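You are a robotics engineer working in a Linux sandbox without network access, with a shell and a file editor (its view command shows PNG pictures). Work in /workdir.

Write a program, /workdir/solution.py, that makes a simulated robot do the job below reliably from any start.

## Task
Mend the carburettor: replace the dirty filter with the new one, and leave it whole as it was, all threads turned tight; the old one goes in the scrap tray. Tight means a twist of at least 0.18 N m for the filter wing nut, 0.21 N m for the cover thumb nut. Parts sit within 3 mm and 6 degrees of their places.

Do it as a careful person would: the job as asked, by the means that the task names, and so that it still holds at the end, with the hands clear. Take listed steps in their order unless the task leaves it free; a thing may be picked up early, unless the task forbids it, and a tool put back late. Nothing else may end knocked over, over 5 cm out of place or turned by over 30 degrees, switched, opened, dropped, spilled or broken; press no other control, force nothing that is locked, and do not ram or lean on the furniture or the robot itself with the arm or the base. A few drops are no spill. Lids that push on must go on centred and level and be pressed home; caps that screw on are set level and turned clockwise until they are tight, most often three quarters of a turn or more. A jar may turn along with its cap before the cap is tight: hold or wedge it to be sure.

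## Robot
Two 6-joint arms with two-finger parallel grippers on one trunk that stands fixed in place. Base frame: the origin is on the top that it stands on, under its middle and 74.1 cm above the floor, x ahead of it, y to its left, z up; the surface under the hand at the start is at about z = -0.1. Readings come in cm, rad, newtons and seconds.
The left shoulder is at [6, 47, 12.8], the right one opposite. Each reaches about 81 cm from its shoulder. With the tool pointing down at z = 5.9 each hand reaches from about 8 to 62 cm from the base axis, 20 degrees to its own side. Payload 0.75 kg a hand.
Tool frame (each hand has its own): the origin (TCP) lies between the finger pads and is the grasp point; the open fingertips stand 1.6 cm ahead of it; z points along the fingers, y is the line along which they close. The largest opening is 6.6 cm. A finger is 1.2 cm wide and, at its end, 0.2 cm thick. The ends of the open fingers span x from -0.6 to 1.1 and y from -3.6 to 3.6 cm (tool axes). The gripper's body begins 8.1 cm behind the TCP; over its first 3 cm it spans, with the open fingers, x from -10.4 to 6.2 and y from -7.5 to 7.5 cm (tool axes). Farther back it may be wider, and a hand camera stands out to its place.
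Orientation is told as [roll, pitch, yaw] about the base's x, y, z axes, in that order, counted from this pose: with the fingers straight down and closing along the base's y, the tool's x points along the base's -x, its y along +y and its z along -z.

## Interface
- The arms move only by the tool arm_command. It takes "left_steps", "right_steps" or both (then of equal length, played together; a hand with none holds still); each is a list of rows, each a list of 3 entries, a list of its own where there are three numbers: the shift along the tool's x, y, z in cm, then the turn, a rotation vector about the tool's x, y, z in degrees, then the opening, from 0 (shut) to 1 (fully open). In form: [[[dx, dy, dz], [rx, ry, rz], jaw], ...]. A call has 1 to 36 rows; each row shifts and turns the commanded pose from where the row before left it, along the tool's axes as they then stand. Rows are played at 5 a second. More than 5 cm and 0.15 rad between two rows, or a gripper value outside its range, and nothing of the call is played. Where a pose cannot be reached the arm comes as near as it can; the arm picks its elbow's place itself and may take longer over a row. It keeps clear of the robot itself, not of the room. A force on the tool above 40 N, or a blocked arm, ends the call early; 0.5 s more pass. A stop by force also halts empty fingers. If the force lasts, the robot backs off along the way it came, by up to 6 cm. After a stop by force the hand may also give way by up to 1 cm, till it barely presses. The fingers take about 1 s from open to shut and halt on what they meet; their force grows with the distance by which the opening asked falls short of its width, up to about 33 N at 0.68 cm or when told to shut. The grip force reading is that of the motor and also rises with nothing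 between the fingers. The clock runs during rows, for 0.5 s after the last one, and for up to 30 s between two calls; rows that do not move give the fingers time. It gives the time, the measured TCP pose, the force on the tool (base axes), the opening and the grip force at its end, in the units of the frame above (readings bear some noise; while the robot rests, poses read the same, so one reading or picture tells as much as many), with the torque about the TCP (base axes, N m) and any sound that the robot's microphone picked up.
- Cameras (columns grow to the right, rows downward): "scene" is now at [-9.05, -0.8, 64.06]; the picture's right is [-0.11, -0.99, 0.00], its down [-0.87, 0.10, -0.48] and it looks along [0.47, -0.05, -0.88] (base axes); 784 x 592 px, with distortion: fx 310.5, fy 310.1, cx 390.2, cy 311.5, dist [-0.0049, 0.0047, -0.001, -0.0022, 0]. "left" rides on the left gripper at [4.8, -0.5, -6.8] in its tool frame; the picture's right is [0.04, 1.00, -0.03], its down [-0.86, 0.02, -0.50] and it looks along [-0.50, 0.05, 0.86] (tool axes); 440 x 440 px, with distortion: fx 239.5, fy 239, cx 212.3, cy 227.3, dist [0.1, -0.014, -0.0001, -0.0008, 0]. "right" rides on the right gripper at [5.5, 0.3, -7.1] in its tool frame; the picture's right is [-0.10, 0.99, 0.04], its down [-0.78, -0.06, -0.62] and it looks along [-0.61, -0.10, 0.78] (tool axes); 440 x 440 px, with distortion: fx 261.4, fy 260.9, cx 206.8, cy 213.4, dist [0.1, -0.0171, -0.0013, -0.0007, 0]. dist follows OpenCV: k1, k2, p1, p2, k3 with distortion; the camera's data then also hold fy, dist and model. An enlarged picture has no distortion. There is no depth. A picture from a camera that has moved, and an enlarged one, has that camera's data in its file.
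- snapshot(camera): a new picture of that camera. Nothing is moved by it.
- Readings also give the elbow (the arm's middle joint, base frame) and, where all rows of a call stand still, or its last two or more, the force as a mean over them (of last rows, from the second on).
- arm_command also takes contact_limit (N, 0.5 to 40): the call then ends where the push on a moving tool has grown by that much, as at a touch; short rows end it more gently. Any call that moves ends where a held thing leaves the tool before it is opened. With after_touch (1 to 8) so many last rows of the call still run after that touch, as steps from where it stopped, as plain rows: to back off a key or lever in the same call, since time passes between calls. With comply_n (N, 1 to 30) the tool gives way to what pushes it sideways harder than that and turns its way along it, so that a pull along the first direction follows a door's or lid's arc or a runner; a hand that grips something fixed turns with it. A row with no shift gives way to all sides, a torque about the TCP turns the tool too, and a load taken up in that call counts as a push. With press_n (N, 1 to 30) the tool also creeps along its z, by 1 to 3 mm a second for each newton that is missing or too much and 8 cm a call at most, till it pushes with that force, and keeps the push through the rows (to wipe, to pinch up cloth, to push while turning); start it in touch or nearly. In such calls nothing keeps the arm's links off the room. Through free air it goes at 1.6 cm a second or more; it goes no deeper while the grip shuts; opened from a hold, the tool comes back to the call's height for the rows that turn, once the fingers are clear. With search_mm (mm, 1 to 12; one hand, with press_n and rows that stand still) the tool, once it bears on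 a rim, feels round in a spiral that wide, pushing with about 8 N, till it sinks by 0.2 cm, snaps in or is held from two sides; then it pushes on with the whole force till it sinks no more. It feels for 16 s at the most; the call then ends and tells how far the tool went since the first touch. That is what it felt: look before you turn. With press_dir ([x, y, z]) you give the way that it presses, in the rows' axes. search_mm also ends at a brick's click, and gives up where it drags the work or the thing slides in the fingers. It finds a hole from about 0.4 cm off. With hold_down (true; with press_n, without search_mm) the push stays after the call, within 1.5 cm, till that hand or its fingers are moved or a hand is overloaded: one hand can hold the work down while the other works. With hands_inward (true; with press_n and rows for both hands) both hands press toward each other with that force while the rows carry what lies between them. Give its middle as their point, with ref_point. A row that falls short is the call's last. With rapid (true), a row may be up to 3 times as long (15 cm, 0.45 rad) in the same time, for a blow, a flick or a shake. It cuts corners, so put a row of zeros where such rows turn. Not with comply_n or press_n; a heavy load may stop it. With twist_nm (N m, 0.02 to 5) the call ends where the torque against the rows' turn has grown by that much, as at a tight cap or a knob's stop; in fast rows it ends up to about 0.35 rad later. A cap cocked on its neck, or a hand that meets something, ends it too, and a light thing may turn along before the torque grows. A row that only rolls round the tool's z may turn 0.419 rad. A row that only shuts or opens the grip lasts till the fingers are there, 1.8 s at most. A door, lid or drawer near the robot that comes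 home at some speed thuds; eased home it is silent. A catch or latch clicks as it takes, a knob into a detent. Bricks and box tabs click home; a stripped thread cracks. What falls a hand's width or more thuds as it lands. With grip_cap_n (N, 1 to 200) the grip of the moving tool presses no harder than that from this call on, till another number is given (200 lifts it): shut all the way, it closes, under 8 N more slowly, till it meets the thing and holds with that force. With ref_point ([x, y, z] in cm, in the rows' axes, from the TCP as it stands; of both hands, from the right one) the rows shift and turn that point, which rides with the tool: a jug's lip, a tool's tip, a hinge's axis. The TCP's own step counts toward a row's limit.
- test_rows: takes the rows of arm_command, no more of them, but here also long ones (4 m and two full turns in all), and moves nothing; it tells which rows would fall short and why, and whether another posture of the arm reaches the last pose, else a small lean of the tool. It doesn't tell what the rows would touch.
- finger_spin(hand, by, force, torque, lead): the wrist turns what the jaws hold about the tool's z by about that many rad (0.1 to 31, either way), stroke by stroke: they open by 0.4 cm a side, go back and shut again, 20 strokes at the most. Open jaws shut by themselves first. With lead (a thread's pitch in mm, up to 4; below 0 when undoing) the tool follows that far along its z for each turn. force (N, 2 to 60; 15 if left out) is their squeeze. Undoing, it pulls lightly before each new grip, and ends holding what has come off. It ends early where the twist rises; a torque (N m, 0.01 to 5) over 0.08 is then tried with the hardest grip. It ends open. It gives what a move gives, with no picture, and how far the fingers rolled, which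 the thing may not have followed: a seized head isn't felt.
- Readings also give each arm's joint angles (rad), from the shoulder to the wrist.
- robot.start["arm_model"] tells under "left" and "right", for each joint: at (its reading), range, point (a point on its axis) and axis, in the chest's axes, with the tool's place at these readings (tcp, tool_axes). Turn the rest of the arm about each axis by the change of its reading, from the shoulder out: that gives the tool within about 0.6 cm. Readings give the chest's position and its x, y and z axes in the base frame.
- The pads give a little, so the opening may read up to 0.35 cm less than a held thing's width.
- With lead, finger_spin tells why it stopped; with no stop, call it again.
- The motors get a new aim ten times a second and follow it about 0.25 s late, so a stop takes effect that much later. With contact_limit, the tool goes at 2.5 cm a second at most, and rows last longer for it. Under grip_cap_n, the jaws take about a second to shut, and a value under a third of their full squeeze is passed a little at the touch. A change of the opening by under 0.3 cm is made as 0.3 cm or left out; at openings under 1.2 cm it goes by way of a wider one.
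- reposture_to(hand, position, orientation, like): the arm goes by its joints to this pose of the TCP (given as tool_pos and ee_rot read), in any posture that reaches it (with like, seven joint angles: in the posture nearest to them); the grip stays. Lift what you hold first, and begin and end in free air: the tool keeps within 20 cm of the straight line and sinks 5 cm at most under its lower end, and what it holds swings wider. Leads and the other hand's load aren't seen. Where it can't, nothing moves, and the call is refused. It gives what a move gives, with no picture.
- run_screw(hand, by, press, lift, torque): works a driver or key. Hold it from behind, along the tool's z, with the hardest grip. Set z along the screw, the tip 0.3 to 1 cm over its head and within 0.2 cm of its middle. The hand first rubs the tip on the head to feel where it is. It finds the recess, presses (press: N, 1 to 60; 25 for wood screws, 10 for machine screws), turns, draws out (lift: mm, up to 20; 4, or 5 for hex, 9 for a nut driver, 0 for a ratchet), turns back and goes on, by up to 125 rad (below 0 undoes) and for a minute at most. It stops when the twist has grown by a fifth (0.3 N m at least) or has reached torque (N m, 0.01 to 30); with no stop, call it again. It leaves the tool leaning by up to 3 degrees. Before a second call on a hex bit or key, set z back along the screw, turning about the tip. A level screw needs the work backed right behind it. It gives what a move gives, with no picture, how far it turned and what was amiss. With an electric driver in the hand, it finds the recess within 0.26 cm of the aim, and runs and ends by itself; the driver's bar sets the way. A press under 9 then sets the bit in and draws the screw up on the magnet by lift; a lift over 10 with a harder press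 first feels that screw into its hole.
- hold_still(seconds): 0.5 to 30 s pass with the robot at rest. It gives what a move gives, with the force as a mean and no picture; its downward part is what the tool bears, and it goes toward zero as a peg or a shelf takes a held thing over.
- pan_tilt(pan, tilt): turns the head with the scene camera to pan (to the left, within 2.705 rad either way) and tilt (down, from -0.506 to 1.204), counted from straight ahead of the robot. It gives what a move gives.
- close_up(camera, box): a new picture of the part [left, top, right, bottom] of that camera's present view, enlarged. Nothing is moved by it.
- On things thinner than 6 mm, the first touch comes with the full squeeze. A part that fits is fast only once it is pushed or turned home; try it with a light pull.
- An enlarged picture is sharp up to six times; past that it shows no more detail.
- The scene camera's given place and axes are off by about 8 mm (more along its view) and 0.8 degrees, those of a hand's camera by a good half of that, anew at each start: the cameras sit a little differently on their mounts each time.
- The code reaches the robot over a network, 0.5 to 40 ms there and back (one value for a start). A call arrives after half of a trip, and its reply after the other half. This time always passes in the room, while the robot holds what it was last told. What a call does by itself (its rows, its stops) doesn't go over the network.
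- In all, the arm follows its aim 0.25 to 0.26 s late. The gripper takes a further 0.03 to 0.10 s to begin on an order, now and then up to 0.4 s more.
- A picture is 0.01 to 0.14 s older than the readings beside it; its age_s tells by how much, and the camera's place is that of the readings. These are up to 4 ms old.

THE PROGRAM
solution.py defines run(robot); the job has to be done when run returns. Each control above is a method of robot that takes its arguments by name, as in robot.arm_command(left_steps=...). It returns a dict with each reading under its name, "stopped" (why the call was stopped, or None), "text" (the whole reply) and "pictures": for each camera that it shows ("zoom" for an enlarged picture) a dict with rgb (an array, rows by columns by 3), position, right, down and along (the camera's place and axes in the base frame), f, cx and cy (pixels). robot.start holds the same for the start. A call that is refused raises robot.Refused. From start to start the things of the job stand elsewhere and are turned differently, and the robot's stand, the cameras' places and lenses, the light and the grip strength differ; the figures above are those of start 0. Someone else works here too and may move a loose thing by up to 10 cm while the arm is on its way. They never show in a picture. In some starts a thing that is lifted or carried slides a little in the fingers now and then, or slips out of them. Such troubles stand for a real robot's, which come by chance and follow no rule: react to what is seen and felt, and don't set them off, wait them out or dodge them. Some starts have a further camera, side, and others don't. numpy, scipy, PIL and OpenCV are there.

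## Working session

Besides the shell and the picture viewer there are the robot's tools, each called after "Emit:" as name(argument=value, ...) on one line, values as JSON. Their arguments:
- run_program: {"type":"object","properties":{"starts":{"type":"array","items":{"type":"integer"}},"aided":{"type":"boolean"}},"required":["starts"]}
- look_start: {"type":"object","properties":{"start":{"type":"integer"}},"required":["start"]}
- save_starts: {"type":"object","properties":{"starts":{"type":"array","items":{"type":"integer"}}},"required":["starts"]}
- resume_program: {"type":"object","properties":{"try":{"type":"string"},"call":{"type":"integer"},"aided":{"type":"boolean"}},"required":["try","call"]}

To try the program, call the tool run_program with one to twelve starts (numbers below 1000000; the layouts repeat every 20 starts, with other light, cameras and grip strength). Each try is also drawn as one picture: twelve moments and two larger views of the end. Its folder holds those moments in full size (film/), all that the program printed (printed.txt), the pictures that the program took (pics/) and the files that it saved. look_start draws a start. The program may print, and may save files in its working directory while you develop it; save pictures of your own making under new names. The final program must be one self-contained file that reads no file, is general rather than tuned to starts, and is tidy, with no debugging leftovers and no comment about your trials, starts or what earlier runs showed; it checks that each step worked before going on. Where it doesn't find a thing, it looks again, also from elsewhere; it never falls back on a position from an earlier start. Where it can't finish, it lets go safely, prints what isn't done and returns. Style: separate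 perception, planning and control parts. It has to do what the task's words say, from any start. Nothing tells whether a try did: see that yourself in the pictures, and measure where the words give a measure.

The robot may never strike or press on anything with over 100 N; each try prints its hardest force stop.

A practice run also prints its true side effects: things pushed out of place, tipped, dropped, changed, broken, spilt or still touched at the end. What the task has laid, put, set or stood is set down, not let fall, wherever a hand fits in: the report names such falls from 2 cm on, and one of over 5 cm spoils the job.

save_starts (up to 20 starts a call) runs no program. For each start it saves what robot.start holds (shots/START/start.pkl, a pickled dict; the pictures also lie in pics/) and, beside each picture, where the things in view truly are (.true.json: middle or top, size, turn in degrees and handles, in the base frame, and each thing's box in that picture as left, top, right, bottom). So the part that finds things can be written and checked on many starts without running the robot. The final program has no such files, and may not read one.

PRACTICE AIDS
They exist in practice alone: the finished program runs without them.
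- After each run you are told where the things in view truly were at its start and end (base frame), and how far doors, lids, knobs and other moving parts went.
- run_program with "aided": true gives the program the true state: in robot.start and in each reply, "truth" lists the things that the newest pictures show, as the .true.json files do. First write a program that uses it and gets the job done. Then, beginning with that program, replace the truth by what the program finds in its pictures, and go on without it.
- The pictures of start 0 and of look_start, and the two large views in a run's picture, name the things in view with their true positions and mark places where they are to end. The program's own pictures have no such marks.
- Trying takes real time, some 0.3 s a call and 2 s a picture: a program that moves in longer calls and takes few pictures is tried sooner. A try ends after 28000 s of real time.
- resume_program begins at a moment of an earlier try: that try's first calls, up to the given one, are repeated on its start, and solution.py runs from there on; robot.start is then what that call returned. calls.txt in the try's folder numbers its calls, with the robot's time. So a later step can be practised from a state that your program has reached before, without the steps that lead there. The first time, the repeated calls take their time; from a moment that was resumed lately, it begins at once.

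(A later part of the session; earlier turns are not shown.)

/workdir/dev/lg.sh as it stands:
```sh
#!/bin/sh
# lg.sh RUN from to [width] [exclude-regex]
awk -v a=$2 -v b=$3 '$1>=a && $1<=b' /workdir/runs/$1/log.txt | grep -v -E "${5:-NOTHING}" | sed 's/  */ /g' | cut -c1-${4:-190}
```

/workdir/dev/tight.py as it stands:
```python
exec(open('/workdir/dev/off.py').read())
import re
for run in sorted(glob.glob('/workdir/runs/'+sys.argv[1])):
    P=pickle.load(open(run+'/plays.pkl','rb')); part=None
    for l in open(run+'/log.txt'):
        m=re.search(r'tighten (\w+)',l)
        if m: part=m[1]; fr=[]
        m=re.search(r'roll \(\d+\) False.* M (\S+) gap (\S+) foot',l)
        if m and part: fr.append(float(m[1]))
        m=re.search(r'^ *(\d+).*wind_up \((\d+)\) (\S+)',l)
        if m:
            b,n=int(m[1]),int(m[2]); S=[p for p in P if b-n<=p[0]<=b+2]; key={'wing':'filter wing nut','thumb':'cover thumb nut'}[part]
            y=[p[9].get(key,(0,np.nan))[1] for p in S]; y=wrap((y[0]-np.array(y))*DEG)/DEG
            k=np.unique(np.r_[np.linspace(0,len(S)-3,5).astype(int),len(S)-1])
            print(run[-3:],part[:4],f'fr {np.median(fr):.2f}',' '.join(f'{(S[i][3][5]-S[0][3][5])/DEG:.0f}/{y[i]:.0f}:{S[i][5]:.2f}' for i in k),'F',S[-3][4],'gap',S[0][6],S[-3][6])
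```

Emit:
run_program(starts=[201,202,203,204,205,206,207,208,209,210], aided=true)

```text
start 201: the program ran to its end; ended at 1240 s after 769 calls; force stops 0; side effects: none; picture: runs/046_start201/film.png
truly, at the start (base frame, cm): new filter middle [32.0, -2.8, 2.4], turned 103.0 degrees; filter cover middle [27.9, 12.6, 12.9], turned -83.0 degrees; cover thumb nut middle [27.9, 12.6, 18.5], turned 136.0 degrees; scrap tray top [25.8, -15.4, -0.1], turned -65.0 degrees; leaflet middle [49.1, 25.4, 12.8], turned -79.0 degrees; scrap tray middle [25.8, -15.4, 1.1], turned -65.0 degrees
truly, at the end (base frame, cm): new filter middle [28.0, 12.7, 11.2], turned 171.0 degrees; filter cover middle [27.9, 12.7, 12.9], turned -97.0 degrees; cover thumb nut middle [27.9, 12.6, 18.3], turned 114.0 degrees; dirty filter middle [27.1, -15.9, 2.8], turned -92.0 degrees; scrap tray top [25.9, -15.6, -0.1], turned -65.0 degrees; leaflet middle [49.1, 25.4, 12.8], turned -79.0 degrees; scrap tray middle [25.9, -15.6, 1.1], turned -65.0 degrees
The wing nut bears a twist of 0.35 N m.
The thumb nut bears a twist of 0.40 N m.
Done.
peak 23 cpu 36 ['575:the cover is not where it was']

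start 202: the program ran to its end; ended at 1120 s after 657 calls; force stops 0; side effects: none; picture: runs/046_start202/film.png
truly, at the start (base frame, cm): new filter middle [29.7, -1.9, 2.3], turned -44.0 degrees; filter cover middle [18.1, 6.9, 12.9], turned -86.0 degrees; cover thumb nut middle [18.1, 6.9, 18.3], turned -86.0 degrees; scrap tray top [21.4, -15.1, -0.2], turned 180.0 degrees; leaflet middle [48.8, 12.1, 12.7], turned -90.0 degrees; scrap tray middle [21.4, -15.1, 1.0], turned 180.0 degrees
truly, at the end (base frame, cm): new filter middle [18.2, 6.9, 11.1], turned -54.0 degrees; filter cover middle [18.2, 6.9, 12.8], turned -66.0 degrees; cover thumb nut middle [18.1, 6.9, 18.2], turned -161.0 degrees; dirty filter middle [21.9, -15.8, 2.7], turned -89.0 degrees; scrap tray top [21.4, -15.2, -0.2], turned 180.0 degrees; scrap tray middle [21.4, -15.2, 1.0], turned 180.0 degrees
The wing nut bears a twist of 0.35 N m.
The thumb nut bears a twist of 0.39 N m.
Done.
peak 21 cpu 49

start 203: the program ran to its end; ended at 1248 s after 786 calls; force stops 0; side effects: none; picture: runs/046_start203/film.png
truly, at the start (base frame, cm): new filter middle [20.4, 6.4, 2.2], turned 52.0 degrees; filter cover middle [30.2, 13.1, 12.7], turned -85.0 degrees; cover thumb nut middle [30.2, 13.1, 18.1], turned -85.0 degrees; scrap tray top [32.5, -11.8, -0.3], turned -171.0 degrees; leaflet middle [53.0, 1.7, 12.6], turned -88.0 degrees; scrap tray middle [32.5, -11.8, 0.9], turned -171.0 degrees
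truly, at the end (base frame, cm): new filter middle [30.2, 13.0, 11.0], turned 128.0 degrees; filter cover middle [30.3, 13.1, 12.7], turned -86.0 degrees; cover thumb nut middle [30.2, 13.1, 18.1], turned 171.0 degrees; dirty filter middle [32.1, -11.2, 2.6], turned -137.0 degrees; scrap tray top [32.5, -11.9, -0.3], turned -171.0 degrees
The wing nut bears a twist of 0.44 N m.
The thumb nut bears a twist of 0.46 N m.
Done.
peak 22 cpu 32

start 204: the program ran to its end; ended at 1258 s after 768 calls; force stops 0; side effects: none; picture: runs/046_start204/film.png
truly, at the start (base frame, cm): new filter middle [33.1, -1.1, 2.2], turned -160.0 degrees; filter cover middle [32.7, 11.5, 12.7], turned -87.0 degrees; cover thumb nut middle [32.7, 11.5, 18.1], turned 28.0 degrees; scrap tray top [25.2, -19.3, -0.3], turned -85.0 degrees; scrap tray middle [25.2, -19.3, 0.9], turned -85.0 degrees; leaflet middle [56.1, 19.6, 12.6], turned -78.0 degrees
truly, at the end (base frame, cm): new filter middle [32.7, 11.4, 11.0], turned 86.0 degrees; filter cover middle [32.7, 11.4, 12.7], turned -87.0 degrees; cover thumb nut middle [32.7, 11.5, 18.1], turned -52.0 degrees; dirty filter middle [25.7, -19.3, 2.6], turned -108.0 degrees; scrap tray top [25.2, -19.4, -0.3], turned -85.0 degrees; scrap tray middle [25.2, -19.4, 0.9], turned -85.0 degrees; leaflet middle [56.1, 19.6, 12.6], turned -78.0 degrees
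The wing nut bears a twist of 0.39 N m.
The thumb nut bears a twist of 0.42 N m.
Done.
peak 22 cpu 30

start 205: the program ran to its end; ended at 1294 s after 825 calls; force stops 0; side effects: none; picture: runs/046_start205/film.png
truly, at the start (base frame, cm): new filter middle [30.7, -8.7, 2.6], turned 88.0 degrees; filter cover middle [28.4, 9.1, 13.1], turned -89.0 degrees; cover thumb nut middle [28.4, 9.1, 18.7], turned 148.0 degrees; scrap tray top [20.7, -21.4, 0.1], turned -95.0 degrees; scrap tray middle [20.7, -21.4, 1.3], turned -95.0 degrees; leaflet middle [60.2, 0.6, 13.0], turned -86.0 degrees
truly, at the end (base frame, cm): new filter middle [28.5, 9.0, 11.4], turned 75.0 degrees; filter cover middle [28.5, 9.1, 13.1], turned -89.0 degrees; cover thumb nut middle [28.4, 9.1, 18.5], turned 123.0 degrees; dirty filter middle [19.9, -21.8, 3.0], turned -136.0 degrees; scrap tray middle [20.8, -21.2, 1.3], turned -95.0 degrees
The wing nut bears a twist of 0.40 N m.
The thumb nut bears a twist of 0.38 N m.
Done.
peak 20 cpu 36 ['351:the new filter is not where it was']

start 206: the program ran to its end; ended at 1284 s after 746 calls; force stops 0; side effects: none; picture: runs/046_start206/film.png
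truly, at the start (base frame, cm): new filter middle [32.5, -6.6, 2.4], turned -30.0 degrees; filter cover middle [22.9, 12.0, 12.9], turned -89.0 degrees; cover thumb nut middle [22.9, 12.0, 18.3], turned -89.0 degrees; scrap tray top [18.4, -17.0, -0.1], turned -94.0 degrees; scrap tray middle [18.4, -17.0, 1.1], turned -94.0 degrees; leaflet middle [49.9, 3.2, 12.8], turned -85.0 degrees
truly, at the end (base frame, cm): new filter middle [22.9, 12.0, 11.2], turned -29.0 degrees; filter cover middle [22.9, 12.0, 12.9], turned -89.0 degrees; cover thumb nut middle [22.9, 12.0, 18.3], turned 165.0 degrees; dirty filter middle [18.4, -18.2, 2.8], turned -84.0 degrees; scrap tray top [18.5, -17.1, -0.1], turned -94.0 degrees; scrap tray middle [18.5, -17.1, 1.1], turned -94.0 degrees
The wing nut bears a twist of 0.39 N m.
The thumb nut bears a twist of 0.43 N m.
Done.
peak 23 cpu 36

start 207: the program ran to its end; ended at 1157 s after 715 calls; force stops 0; side effects: none; picture: runs/046_start207/film.png
truly, at the start (base frame, cm): new filter middle [24.2, 3.3, 2.1], turned -90.0 degrees; filter cover middle [29.1, 12.2, 12.6], turned -83.0 degrees; cover thumb nut middle [29.1, 12.2, 18.1], turned 156.0 degrees; scrap tray top [27.5, -18.4, -0.4], turned -79.0 degrees; scrap tray middle [27.5, -18.4, 0.8], turned -79.0 degrees; leaflet middle [56.8, 2.7, 12.5], turned -89.0 degrees
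truly, at the end (base frame, cm): new filter middle [29.1, 12.2, 10.9], turned -39.0 degrees; filter cover middle [29.1, 12.2, 12.6], turned -83.0 degrees; cover thumb nut middle [29.1, 12.2, 18.0], turned 83.0 degrees; dirty filter middle [27.2, -18.6, 2.5], turned -119.0 degrees; scrap tray top [27.6, -18.4, -0.4], turned -79.0 degrees; scrap tray middle [27.6, -18.4, 0.8], turned -79.0 degrees
The wing nut bears a twist of 0.42 N m.
The thumb nut bears a twist of 0.41 N m.
Done.
peak 23 cpu 29

start 208: the program ran to its end; ended at 1249 s after 806 calls; force stops 0; side effects: none; picture: runs/046_start208/film.png
truly, at the start (base frame, cm): new filter middle [37.3, -25.4, 2.6], turned -153.0 degrees; filter cover middle [29.7, -1.1, 13.1], turned -96.0 degrees; cover thumb nut middle [29.7, -1.1, 18.6], turned -146.0 degrees; scrap tray top [18.4, -30.8, 0.1], turned -106.0 degrees; scrap tray middle [18.4, -30.8, 1.3], turned -106.0 degrees
truly, at the end (base frame, cm): new filter middle [29.7, -1.0, 11.4], turned -127.0 degrees; filter cover middle [29.7, -1.0, 13.1], turned -100.0 degrees; cover thumb nut middle [29.7, -1.1, 18.5], turned 156.0 degrees; dirty filter middle [18.2, -30.7, 3.0], turned -144.0 degrees; scrap tray top [18.4, -30.7, 0.1], turned -106.0 degrees; scrap tray middle [18.4, -30.7, 1.3], turned -106.0 degrees
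The wing nut bears a twist of 0.43 N m.
The thumb nut bears a twist of 0.38 N m.
Done.
peak 21 cpu 29

start 209: the program ran to its end; ended at 1288 s after 801 calls; force stops 0; side effects: none; picture: runs/046_start209/film.png
truly, at the start (base frame, cm): new filter middle [30.1, -7.1, 2.7], turned 85.0 degrees; filter cover middle [24.6, 12.0, 13.2], turned -93.0 degrees; cover thumb nut middle [24.6, 12.0, 18.7], turned -10.0 degrees; scrap tray top [15.8, -19.3, 0.2], turned -102.0 degrees; scrap tray middle [15.8, -19.3, 1.4], turned -102.0 degrees; leaflet middle [53.6, 8.5, 13.1], turned -96.0 degrees
truly, at the end (base frame, cm): new filter middle [24.6, 12.0, 11.5], turned 89.0 degrees; filter cover middle [24.6, 12.0, 13.2], turned -93.0 degrees; cover thumb nut middle [24.6, 12.0, 18.6], turned -148.0 degrees; dirty filter middle [15.5, -18.6, 3.1], turned -92.0 degrees; scrap tray middle [15.8, -19.4, 1.4], turned -102.0 degrees
The wing nut bears a twist of 0.38 N m.
The thumb nut bears a twist of 0.39 N m.
Done.
peak 30 cpu 41 ['328:the dirty filter slipped from the fingers', '346:the dirty filter slipped from the fingers']

start 210: the program ran to its end; ended at 1327 s after 760 calls; force stops 0; side effects: none; picture: runs/046_start210/film.png
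truly, at the start (base frame, cm): new filter middle [31.0, 4.5, 2.1], turned 163.0 degrees; filter cover middle [20.6, 7.1, 12.6], turned -92.0 degrees; cover thumb nut middle [20.6, 7.1, 18.2], turned 145.0 degrees; scrap tray top [14.9, -8.4, -0.4], turned 109.0 degrees; leaflet middle [49.0, -1.2, 12.5], turned -83.0 degrees; scrap tray middle [14.9, -8.4, 0.8], turned 109.0 degrees
truly, at the end (base frame, cm): new filter middle [20.6, 7.0, 10.9], turned 122.0 degrees; filter cover middle [20.7, 7.1, 12.6], turned -91.0 degrees; cover thumb nut middle [20.6, 7.1, 18.0], turned 114.0 degrees; dirty filter middle [15.7, -8.2, 2.5], turned -142.0 degrees
The wing nut bears a twist of 0.40 N m.
The thumb nut bears a twist of 0.44 N m.
Done.
peak 23 cpu 91 ['434:the wing nut is not where it was']
```

```bash
cd /workdir && python dev/tight.py '046_*' | cut -c1-140 | sed 's/ F \[.*\]//' ; sh dev/lg.sh 046_start209 300 400 210 'settle|shut'
```

```text
201 wing fr 0.11 0/0:-0.11 1/0:0.32 2/1:0.41 4/2:0.45 6/3:0.49 6/3:-0.08 gap 1.39 1.39
201 wing fr 0.11 0/0:0.03 1/1:0.46 2/1:0.50 1/1:-0.04 gap 1.39 1.42
201 thum fr 0.10 0/0:-0.35 0/0:0.38 2/2:0.47 3/3:0.44 6/4:0.56 5/4:-0.14 gap 2.87 2.87
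201 thum fr 0.10 0/0:-0.07 1/0:0.06 6/0:0.15 9/1:0.43 11/2:0.55 11/2:-0.11 gap 3.0 2.87
202 wing fr 0.10 0/0:-0.10 1/0:0.42 3/1:0.44 5/3:0.46 6/3:0.47 5/3:-0.04 gap 1.38 1.41
202 wing fr 0.10 0/0:-0.02 1/0:0.36 5/1:0.37 9/1:0.36 11/1:0.49 11/1:-0.01 gap 1.41 1.5
202 thum fr 0.11 0/0:-0.31 1/0:0.33 4/3:0.45 6/5:0.45 9/7:0.55 9/7:-0.08 gap 2.88 2.85
202 thum fr 0.11 0/0:-0.05 0/0:0.50 2/0:0.53 1/0:-0.05 gap 2.85 2.85
203 wing fr 0.12 0/0:-0.07 0/0:0.43 2/1:0.46 4/3:0.58 5/4:0.55 5/4:0.02 gap 1.41 1.41
203 wing fr 0.12 0/0:-0.02 1/0:0.42 5/0:0.35 9/0:0.41 11/1:0.57 11/1:0.05 gap 1.43 1.5
203 thum fr 0.12 0/0:-0.38 0/0:0.40 2/1:0.50 3/2:0.52 2/2:-0.11 gap 2.87 2.87
203 thum fr 0.12 0/0:0.00 0/0:0.46 3/2:0.59 3/3:0.58 3/3:-0.12 gap 2.87 2.87
204 wing fr 0.11 0/0:-0.13 1/0:0.34 5/2:0.42 8/4:0.44 11/6:0.53 11/6:0.05 gap 1.39 1.41
204 wing fr 0.11 0/0:0.06 1/0:0.41 3/1:0.46 4/1:0.45 7/1:0.54 7/1:0.03 gap 1.41 1.48
204 thum fr 0.12 0/0:-0.33 1/1:0.37 5/3:0.46 6/4:0.46 9/6:0.58 9/6:-0.08 gap 2.86 2.86
204 thum fr 0.12 0/0:-0.14 1/0:0.42 3/0:0.55 3/1:0.54 3/1:-0.06 gap 2.86 2.86
205 wing fr 0.09 0/0:-0.06 9/9:0.23 19/19:0.12 29/29:0.06 39/39:0.12 39/39:-0.01 gap 1.39 1.39
205 wing fr 0.09 0/0:-0.13 3/3:0.09 9/9:0.20 13/13:0.41 18/18:0.44 17/18:-0.06 gap 1.39 1.37
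205 wing fr 0.09 0/0:0.00 9/9:0.11 19/19:0.10 30/29:0.13 40/39:0.09 40/39:-0.10 gap 1.39 1.39
205 wing fr 0.10 0/0:-0.13 1/0:0.28 5/2:0.39 8/4:0.42 10/6:0.50 10/6:0.02 gap 1.39 1.42
205 wing fr 0.10 0/0:-0.05 1/0:0.33 5/0:0.35 7/0:0.39 10/1:0.52 10/1:0.08 gap 1.42 1.49
205 thum fr 0.12 0/0:-0.39 0/0:0.38 2/2:0.41 4/3:0.53 4/4:0.49 4/4:-0.03 gap 2.86 2.86
205 thum fr 0.12 0/0:-0.09 1/0:0.50 1/1:0.54 0/1:-0.05 gap 2.86 2.86
206 wing fr 0.11 0/0:-0.15 0/0:0.36 2/0:0.40 4/1:0.46 5/2:0.46 5/2:0.00 gap 1.39 1.39
206 wing fr 0.11 0/0:0.07 1/0:0.45 3/2:0.50 4/2:0.50 3/2:-0.08 gap 1.4 1.4
206 thum fr 0.12 0/0:-0.42 0/0:0.42 2/2:0.48 3/3:0.51 2/3:-0.10 gap 2.86 2.86
206 thum fr 0.12 0/0:0.05 1/1:0.55 1/1:0.60 1/1:-0.10 gap 2.86 2.86
207 wing fr 0.12 0/0:-0.10 3/1:0.39 6/1:0.38 10/1:0.46 13/3:0.47 13/3:-0.07 gap 1.4 1.49
207 wing fr 0.12 0/0:0.17 1/0:0.56 2/1:0.54 1/1:0.00 gap 1.46 1.46
207 thum fr 0.12 0/0:-0.33 0/0:0.37 2/2:0.43 4/3:0.44 7/5:0.50 6/5:-0.08 gap 2.86 2.86
207 thum fr 0.12 0/0:0.06 1/1:0.53 2/2:0.59 1/2:-0.12 gap 2.86 2.86
208 wing fr 0.12 0/0:-0.13 1/0:0.35 3/1:0.40 5/3:0.42 8/5:0.48 8/5:-0.01 gap 1.4 1.4
208 wing fr 0.12 0/0:0.08 1/0:0.37 5/0:0.46 8/1:0.46 11/2:0.55 11/2:-0.02 gap 1.4 1.52
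208 thum fr 0.11 0/0:-0.30 2/0:0.30 8/0:0.17 12/1:0.38 17/5:0.48 16/5:-0.11 gap 3.04 2.88
208 thum fr 0.11 0/0:0.03 1/0:0.49 2/1:0.52 1/1:-0.08 gap 2.88 2.88
209 wing fr 0.15 0/0:-0.07 1/0:0.38 3/1:0.50 4/2:0.48 7/4:0.54 7/4:-0.11 gap 1.4 1.4
209 wing fr 0.15 0/0:-0.08 0/0:0.35 4/1:0.40 6/1:0.44 9/1:0.60 9/1:-0.01 gap 1.42 1.49
209 thum fr 0.12 0/0:-0.36 0/1:0.40 2/2:0.44 4/3:0.52 5/4:0.50 4/4:-0.07 gap 2.86 2.86
209 thum fr 0.12 0/0:0.02 1/1:0.51 2/1:0.52 1/2:-0.11 gap 2.88 2.88
210 wing fr 0.11 0/0:-0.13 0/0:0.32 3/0:0.40 5/2:0.46 5/3:0.45 5/3:0.08 gap 1.4 1.4
210 wing fr 0.11 0/0:0.08 1/0:0.41 2/1:0.50 4/2:0.51 3/2:-0.01 gap 1.4 1.4
210 thum fr 0.12 0/0:-0.35 -0/0:0.36 2/2:0.39 4/3:0.49 5/4:0.48 4/4:-0.06 gap 2.86 2.86
210 thum fr 0.12 0/0:0.07 1/1:0.46 3/2:0.59 4/3:0.56 3/3:-0.05 gap 2.88 2.88
 301 512 . roll (1) False | l [-0.04 0.04 15.81] y-263 t -0.2 F [2.8 -2.6 0.] M -0.15 gap 1.39 foot [-0.07 0.02 15.34] <T wing [24.5, 12.1, 16.0] y74 t0>
 302 513 . tug (1) True | l [0.03 -0.04 16.64] y-263 t -0.4 F [1.3 -2.5 -2.1] M -0.07 gap 1.42 foot [-0. -0.07 16.17] <T wing [24.6, 12.0, 16.8] y74 t0>
 303 516 park <T wing [24.7, 11.9, 20.7] y74 t0>
 303 516 set_down Site[27. 36. 0.08] y-28
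 306 525 locate[0.0s] #306 WING_NUT 0.56 d [0.07 -0.06 -0.12] [26.96 36.01 2.86] yaw 130 lean [0.38 -0.45] HOLD [-0.08 0.02 1.5] yaw 22 lean [-0.43 -0.24] v <T wing [27.2, 35.7, 3.7] y-51 t0>
 316 532 FORCE left [-6.5, 1.8, 29.3] <T wing [27.2, 35.7, 0.8] y-51 t0>
 316 532 . lower (10) True | l [2.31 23.62 0.51] y-28 t 0.5 F [-6.5 1.8 29.3] M -0.01 gap 1.39 foot [2.39 23.6 -0.08]
 319 536 scrap dirty filter <T wing [27.2, 35.7, 0.7] y-51 t0>
 319 536 fetch dirty filter Site[15.95 -18.25 0.44] y0 (left, right)
 319 536 take Pick(dirty filter w5.5 y-62 t30)
 321 543 locate[0.0s] #321 DIRTY_FILTER 0.76 d [-0.09 0.05 0.01] [24.48 12.46 8.89] yaw 0 lean [0.36 -0.16]
 328 556 STOP stopped in row 5 (left hand): the held thing left the tool; the commanded pose is now the measured one <T dirty [24.7, 12.1, 22.6] y-92 t0>
 328 556 !! travel Dropped the dirty filter slipped from the fingers <T dirty [24.6, 12.1, 11.5] y-93 t0>
 328 556 back_off
 332 561 . anchor (1) | l [-0.79 -1.86 30.78] y-61 t 28.9 F [-0.1 -0.7 -3.4] M 0.06 gap 6.61
 334 567 locate[0.6s] #334 TRAY 0.84 d [-0.01 -0.03 -0.03] [15.95 -18.28 0.06] yaw 78 lean [-0.7 -0.28]
 335 567 locate[0.2s] #335 NEW_FILTER 0.60 d [-0.03 -0.02 -0.01] [29.77 -6.69 0.05] yaw 10 lean [-0.37 -0.16]
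 336 567 locate[0.8s] #336 THUMB_NUT 0.79 d [0.45 -0.73 -0.01] [18.49 26.3 0.07] yaw -23 lean [0.01 0.02]
 337 567 locate[0.1s] #337 COVER 0.79 d [0.74 -0.58 -0.01] [6.74 20.33 0.07] yaw -34 lean [0.03 0.08]
 338 567 locate[2.2s] #338 WING_NUT 0.65 d [0.3 -1.08 -0.01] [27.26 34.93 0.07] yaw 129 lean [-0. -0.01]
 338 567 scrap dirty filter
 340 578 locate[0.0s] #340 DIRTY_FILTER 0.83 d [0.05 -0.01 -0.03] [24.62 12.4 8.85] yaw 2 lean [0.13 0.05]
 340 578 fetch dirty filter Site[15.95 -18.25 0.44] y0 (left, right)
 340 578 take Pick(dirty filter w5.5 y-62 t30)
 342 582 locate[0.0s] #342 DIRTY_FILTER 0.81 d [-0.02 0.09 -0.] [24.55 12.5 8.88] yaw 1 lean [0.36 -0.18]
 346 591 STOP stopped in row 19 (left hand): the held thing left the tool; the commanded pose is now the measured one
 346 591 !! take Dropped the dirty filter slipped from the fingers <T dirty [24.6, 12.0, 11.5] y-92 t0>
 346 591 back_off
 350 596 . anchor (1) | l [-0.5 1.39 25.17] y-61 t 29.5 F [0.7 -0.6 -3.7] M -0.01 gap 6.59
 352 602 locate[0.6s] #352 TRAY 0.84 d [0. -0.05 -0.04] [15.96 -18.3 0.05] yaw 78 lean [-0.69 -0.26]
 353 602 locate[0.2s] #353 NEW_FILTER 0.56 d [-0.04 -0.03 -0.01] [29.76 -6.7 0.05] yaw 1 lean [-0.39 -0.11]
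 354 602 locate[0.7s] #354 THUMB_NUT 0.79 d [0.45 -0.73 -0.01] [18.49 26.3 0.07] yaw -23 lean [0.01 0.02]
 355 602 locate[0.1s] #355 COVER 0.79 d [0.74 -0.58 -0.01] [6.74 20.33 0.07] yaw -27 lean [0.02 0.09]
 356 602 locate[2.2s] #356 WING_NUT 0.65 d [0.3 -1.08 -0.02] [27.26 34.93 0.07] yaw 129 lean [-0. -0.01]
 356 602 scrap dirty filter
 358 613 locate[0.0s] #358 DIRTY_FILTER 0.83 d [0.08 -0.06 -0.03] [24.66 12.35 8.86] yaw 1 lean [0.07 0.11]
 358 613 fetch dirty filter Site[15.95 -18.25 0.44] y0 (left, right)
 358 613 take Pick(dirty filter w5.5 y-62 t30)
 360 617 locate[0.0s] #360 DIRTY_FILTER 0.78 d [0.05 -0.01 -0.01] [24.62 12.41 8.87] yaw 1 lean [-0.06 -0.03]
 366 634 locate[0.0s] #366 DIRTY_FILTER 0.86 d [0.01 -0.06 0.01] [15.76 -18.06 4.19] yaw 2 lean [0.14 -0.91] HOLD [2.09 -0.03 4.5] yaw 114 lean [-29.39 0.11] v <T dirty [15.4, -18.3, 6.7] y-92 t1>
 367 634 locate[0.6s] #367 TRAY none
 367 634 set_down Site[15.95 -18.25 0.44] y-61
 369 635 locate[0.0s] #369 DIRTY_FILTER 0.85 d [0.02 0.01 -0.] [15.77 -18.01 4.13] yaw 1 lean [0.13 -0.89] HOLD [2.09 -0.01 4.51] yaw 114 lean [-29.39 0.05] v <T dirty [15.4, -18.3, 6.6] y-92 t1>
 380 643 . lower (11) True | l [-8.68 -30.91 4.68] y-62 t 29.8 F [-1. -4.2 9.] M 0.00 gap 5.53 foot [-8.7 -30.9 0.51] <T dirty [15.5, -18.7, 3.1] y-92 t0>
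 384 647 locate[0.0s] #384 DIRTY_FILTER 0.82 d [-0.02 0.03 0.61] [15.85 -18.42 0.69] yaw 1 lean [-0.01 0.27] <T dirty [15.5, -18.6, 3.1] y-92 t0> <T scrap [15.8, -19.4, 1.4] y-102 t0>
 384 647 locate[1.3s] #384 DIRTY_FILTER none
 384 647 locate[0.1s] #384 DIRTY_FILTER 0.72 d [-0.02 0.05 0.61] [15.85 -18.4 6.49] yaw -179 lean [-0.01 -0.26] v
 387 663 locate[0.6s] #387 TRAY 0.81 d [0.54 -0.23 -0.05] [16.5 -18.48 0.04] yaw 78 lean [-0.59 -0.26]
 387 663 put_on new filter
 387 663 fetch new filter Site[24.57 12.41 8.88] y0 (left)
 387 663 take Pick(new filter w5.5 y-66 t10)
 390 676 locate[0.0s] #390 NEW_FILTER 0.87 d [0.5 -0.13 0.06] [30.28 -6.81 0.14] yaw 0 lean [0.01 0.23]
 390 676 locate[0.5s] #390 NEW_FILTER none
 390 676 locate[0.0s] #390 NEW_FILTER 0.73 d [0.5 -0.11 0.05] [30.28 -6.79 5.94] yaw 180 lean [-0.05 -0.25] v
 398 686 fit Site[24.57 12.41 8.88] y-62 <T new f [30.0, -7.2, 5.9] y85 t0>
 398 686 slip_on Site[24.57 12.41 8.88] y-62 0.35
 400 691 locate[0.0s] #400 NEW_FILTER 0.89 d [-0.04 -0.03 0.04] [24.66 12.41 20.04] yaw 4 lean [0.08 -0.27] HOLD [0.9 0.02 4.98] yaw 114 lean [-10.55 0.07] v <T new f [24.6, 12.0, 22.7] y89 t1>
```

View /workdir/runs/046_start202/film.png

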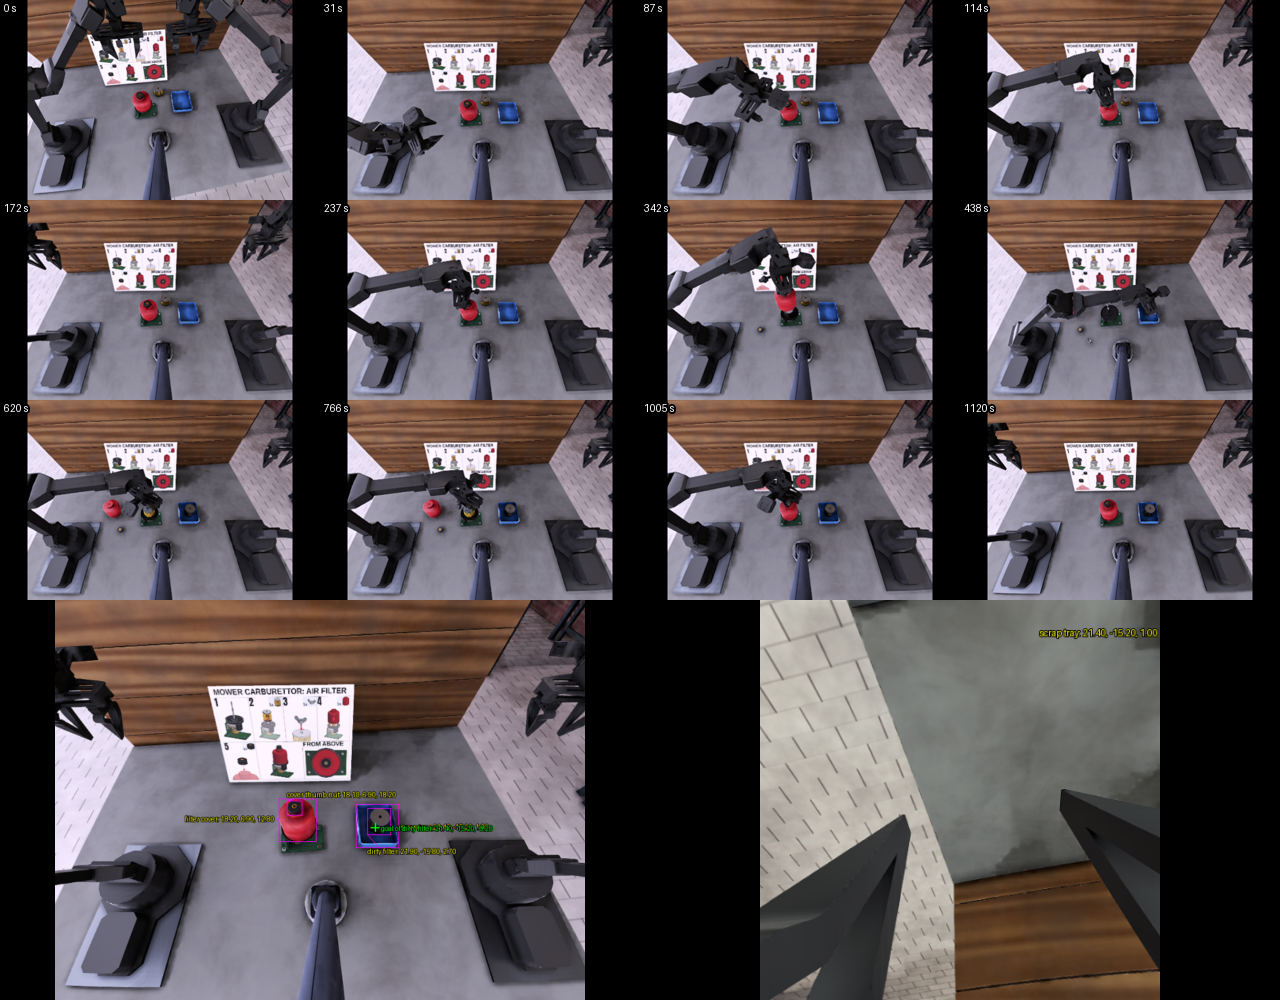

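```bash
cd /workdir && sh dev/lg.sh 046_start205 0 2000 230 'settle|gap 5' | grep -A52 "tighten wing" | sed 's/; the commanded.*//' | cut -c1-210; grep -A2 touch_cover runs/046_start205/log.txt | cut -c1-200
```

```text
 453 744 tighten wing nut
 456 756 locate[0.3s] #456 WING_NUT 0.59 d [0.01 -0.05 0.54] [27.6 9.06 15.07] yaw 163 lean [-0.01 0.02]
 460 761 . shut (1) | l [-0.01 -0.02 15.49] y-39 t -0.0 F [0. 0.2 2.5] M -0.08 gap 1.39
 461 768 . roll (1) False | l [0.11 -0.07 15.42] y-199 t -0.1 F [0.9 -1.3 1.4] M 0.09 gap 1.39 foot [0.11 -0.09 15.07] <T wing [28.4, 9.1, 15.8] y3 t0>
 463 769 . tug (2) False | l [0.1 -0.06 15.44] y-200 t 0.2 F [-0.7 0.2 -4.2] M -0.03 gap 1.39 foot [0.1 -0.08 15.09]
 470 777 . shut (1) | l [-0.11 -0.01 15.58] y-20 t -0.4 F [2.4 -2.5 0.1] M 0.00 gap 1.39
 471 787 . roll (1) False | l [0.18 -0.1 15.55] y-199 t -0.5 F [6.5 -11.5 0.1] M 0.10 gap 1.39 foot [0.08 -0.11 15.05] <T wing [28.4, 9.1, 15.7] y-177 t0>
 492 805 . shut (1) | l [0.06 -0.04 15.64] y-19 t -0.0 F [-1.8 3. -0.9] M 0.01 gap 1.39
 493 813 . roll (1) False | l [0.05 -0.04 15.56] y-200 t 0.1 F [1.3 -2.3 1.9] M 0.09 gap 1.39 foot [0.11 -0.09 14.94] <T wing [28.4, 9.1, 15.6] y3 t0>
 503 823 . shut (1) | l [0.01 -0.03 15.33] y-20 t 0.0 F [-2.2 4.3 -0.1] M -0.02 gap 1.39
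 504 828 STOP stopped in row 12 (left hand): the torque grew by the amount asked
 504 828 . roll (1) True | l [0.03 -0.01 15.31] y-84 t -0.0 F [-1.2 2.1 0.1] M -0.06 gap 1.39 foot [0.05 0.02 14.94] <T new f [28.5, 9.0, 11.4] y92 t0> <T wing [28.4, 9.1, 15.6] y-62 t0>
 524 843 . wind_up (20) 0.27 | l [0.06 -0.01 15.31] y-124 t -0.0 F [-0.4 0.7 0.4] M 0.12 gap 1.39 foot [0.09 -0. 14.94] <T wing [28.4, 9.1, 15.6] y-101 t0> <T new f [28.5, 9.0, 11.4] y85 t0>
 530 850 . shut (1) | l [0.07 -0.01 15.32] y56 t 0.2 F [3.3 -4.5 1.] M -0.06 gap 1.39
 531 859 STOP stopped in row 28 (left hand): the torque grew by the amount asked
 531 859 . roll (1) True | l [0.04 -0.06 15.29] y-107 t 0.0 F [-1.7 3.7 0.1] M -0.13 gap 1.39 foot [0.11 -0.04 14.9] <T new f [28.5, 9.1, 11.4] y66 t0> <T wing [28.4, 9.1, 15.5] y96 t0>
 541 866 . wind_up (10) 0.44 | l [0.03 -0.05 15.3] y-124 t -0.0 F [-3. 3.5 -0.2] M 0.44 gap 1.37 foot [0.11 -0.05 14.91] <T new f [28.5, 9.0, 11.4] y62 t0> <T wing [28.4, 9.1, 15.5] y78 t0>
 549 875 . shut (1) | l [0.07 -0. 15.4] y56 t 0.0 F [0.9 -3.1 0.1] M 0.00 gap 1.39
 569 889 . wind_up (20) 0.11 | l [0.09 -0.02 15.38] y16 t 0.1 F [1.4 -2.6 -0.9] M 0.09 gap 1.39 foot [0.03 0.03 14.85] <T wing [28.4, 9.1, 15.5] y39 t0>
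 581 899 . shut (1) | l [-0.09 -0.09 15.37] y16 t -0.3 F [-0.3 -1.6 -0.4] M 0.05 gap 1.39
 583 907 . roll (2) False | l [0.16 -0.07 15.3] y-200 t -0.2 F [4.4 -6.5 0.1] M 0.12 gap 1.39 foot [0.04 -0.1 14.78] <T wing [28.4, 9.1, 15.4] y-177 t0>
 591 916 . shut (1) | l [-0.05 0.01 15.36] y-20 t -0.3 F [1.5 -1.9 0.2] M -0.02 gap 1.39
 592 924 . roll (1) False | l [0.14 -0.07 15.29] y-199 t -0.1 F [3. -5.2 -0.6] M 0.16 gap 1.39 foot [0.09 -0.06 14.71] <T wing [28.4, 9.1, 15.4] y4 t0>
 605 936 . shut (1) | l [-0.13 0.01 15.34] y-19 t -0.4 F [1.4 -1.7 1.6] M 0.01 gap 1.39 <T wing [28.4, 9.1, 15.4] y3 t0>
 606 946 . roll (1) False | l [0.19 -0.1 15.3] y-199 t -0.2 F [0.6 -0.8 0.3] M 0.22 gap 1.39 foot [0.06 -0.1 14.67] <T new f [28.5, 9.0, 11.4] y64 t0> <T wing [28.4, 9.1, 15.3] y-175 t0>
 612 953 . shut (1) | l [-0.07 -0. 15.37] y-19 t -0.3 F [0.2 1.5 -0.2] M -0.05 gap 1.39 <T wing [28.4, 9.1, 15.3] y-176 t0>
 613 960 . roll (1) False | l [0.15 -0.09 15.29] y-199 t -0.2 F [3.2 -3.8 0.2] M 0.10 gap 1.39 foot [0.08 -0.09 14.57] <T new f [28.5, 9.1, 11.4] y63 t0> <T wing [28.4, 9.1, 15.3] y4 t0>
 618 967 . shut (1) | l [-0.06 -0.01 15.37] y-20 t -0.1 F [-0.6 1. -0.2] M -0.04 gap 1.39
 619 974 . roll (1) False | l [0.15 -0.08 15.32] y-199 t -0.4 F [0.3 -0.8 -4.2] M 0.09 gap 1.39 foot [0.1 -0.09 14.55] <T wing [28.4, 9.1, 15.2] y-176 t0>
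 638 991 . shut (1) | l [0.01 -0.03 15.31] y-19 t 0.3 F [1.2 -0.8 -0.3] M -0.02 gap 1.39
 639 995 STOP stopped in row 12 (left hand): the torque grew by the amount asked
 639 995 . roll (1) True | l [0.04 0.03 15.28] y-83 t 0.1 F [-2.1 3.7 0.1] M -0.13 gap 1.39 foot [0.07 0.05 14.57] <T new f [28.5, 9.0, 11.4] y75 t0> <T wing [28.4, 9.1, 15.2] y121 t0>
 646 1000 . wind_up (7) 0.48 | l [0.04 0.03 15.3] y-94 t 0.1 F [-1.3 2.1 -0.8] M 0.50 gap 1.42 foot [0.07 0.06 14.59] <T wing [28.4, 9.1, 15.2] y115 t0>
 652 1008 . shut (1) | l [0.04 0.09 15.44] y86 t 0.2 F [-3.2 3.2 -1.1] M -0.05 gap 1.42
 658 1012 . wind_up (6) 0.50 | l [0.09 0.13 15.46] y77 t 0.1 F [-2.3 3.5 0.1] M 0.52 gap 1.49 foot [0.03 0.05 14.62] <T wing [28.4, 9.1, 15.2] y114 t0>
 661 1016 is_seated wing nut
 662 1017 . anchor (1) | l [0.09 0.07 20.55] y77 t -0.1 F [-1.5 2.4 -3.] M 0.08 gap 6.55
 665 1027 locate[0.3s] #665 WING_NUT 0.62 d [0.02 -0.06 -0.03] [27.6 9.05 14.5] yaw 115 lean [-0.01 0.01]
 665 1027 put_on cover
 665 1027 fetch cover Site[27.58 9.11 8.73] y0 (left)
 665 1027 take Pick(cover w3.9 y-90 t0)
 667 1033 locate[0.0s] #667 COVER 0.87 d [0.15 0.08 -0.14] [6.19 17.99 -0.21] yaw 1 lean [-0.22 -0.24]
 667 1033 locate[0.3s] #667 COVER 0.43 d [6.85 3.88 -0.09] [8.28 21.79 4.14] yaw -112 lean [-25.92 -64.08]
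 670 1037 . shut (1) | l [-21.46 8.85 8.27] y-90 t -0.4 F [-0.8 0.2 1.1] M 0.05 gap 3.91 <T cover [7.0, 18.2, 4.3] y-119 t0>
 671 1040 fit Site[27.58 9.11 8.73] y-60 <T cover [7.0, 18.0, 7.4] y-119 t0>
 671 1040 slip_on Site[27.58 9.11 8.73] y-60 0.35
 673 1046 locate[0.0s] #673 COVER 0.88 d [-0.02 -0.05 -0.04] [27.68 9.09 19.53] yaw 30 lean [-0.18 -0.56] HOLD [-0.06 0.04 9.34] yaw 90 lean [0.07 -0.27] v <T cover [28.6, 9.0, 24.1] y-89 t0>
 708 1071 . lower (31) True | l [-0.01 -0.05 17.12] y-60 t 0.6 F [-1.7 -0.8 10.8] M -0.01 gap 3.91 foot [0.05 -0.2 8.68] <T cover [28.4, 9.1, 13.2] y-89 t0>
 709 1071 locate[0.0s] #709 COVER 0.83 d [-0.09 0.14 -0.02] [27.54 9.05 8.6] yaw 27 lean [0.19 -0.35] HOLD [0.1 0.03 9.36] yaw 92 lean [-1.05 -0.38] v
 712 1075 is_seated cover <T cover [28.5, 9.1, 13.1] y-89 t0>
 714 1076 locate[0.0s] #714 COVER 0.90 d [0.08 -0.03 -0.07] [27.67 9.08 8.66] yaw 0 lean [0.04 -0.04]
 714 1076 put_on thumb nut
 714 1076 fetch thumb nut Site[27.58 9.11 17.93] y0 (left)
  35  127  touch_cover
  50  142   . lower (12) True | l [0.1 -0.11 17.] y-60 t 0.9 F [0.3 -2.4 14.] M 0.01 gap 5.28
  53  145  calib [0. -0.15 -0.29 0.56 2.99 0.96] [0.19 0.56 -1.14] [27.58 9.11 -0.07] [0.49 2.05 1.73 0.53 0.95 0.54 0.73 0.33 0.82]
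```

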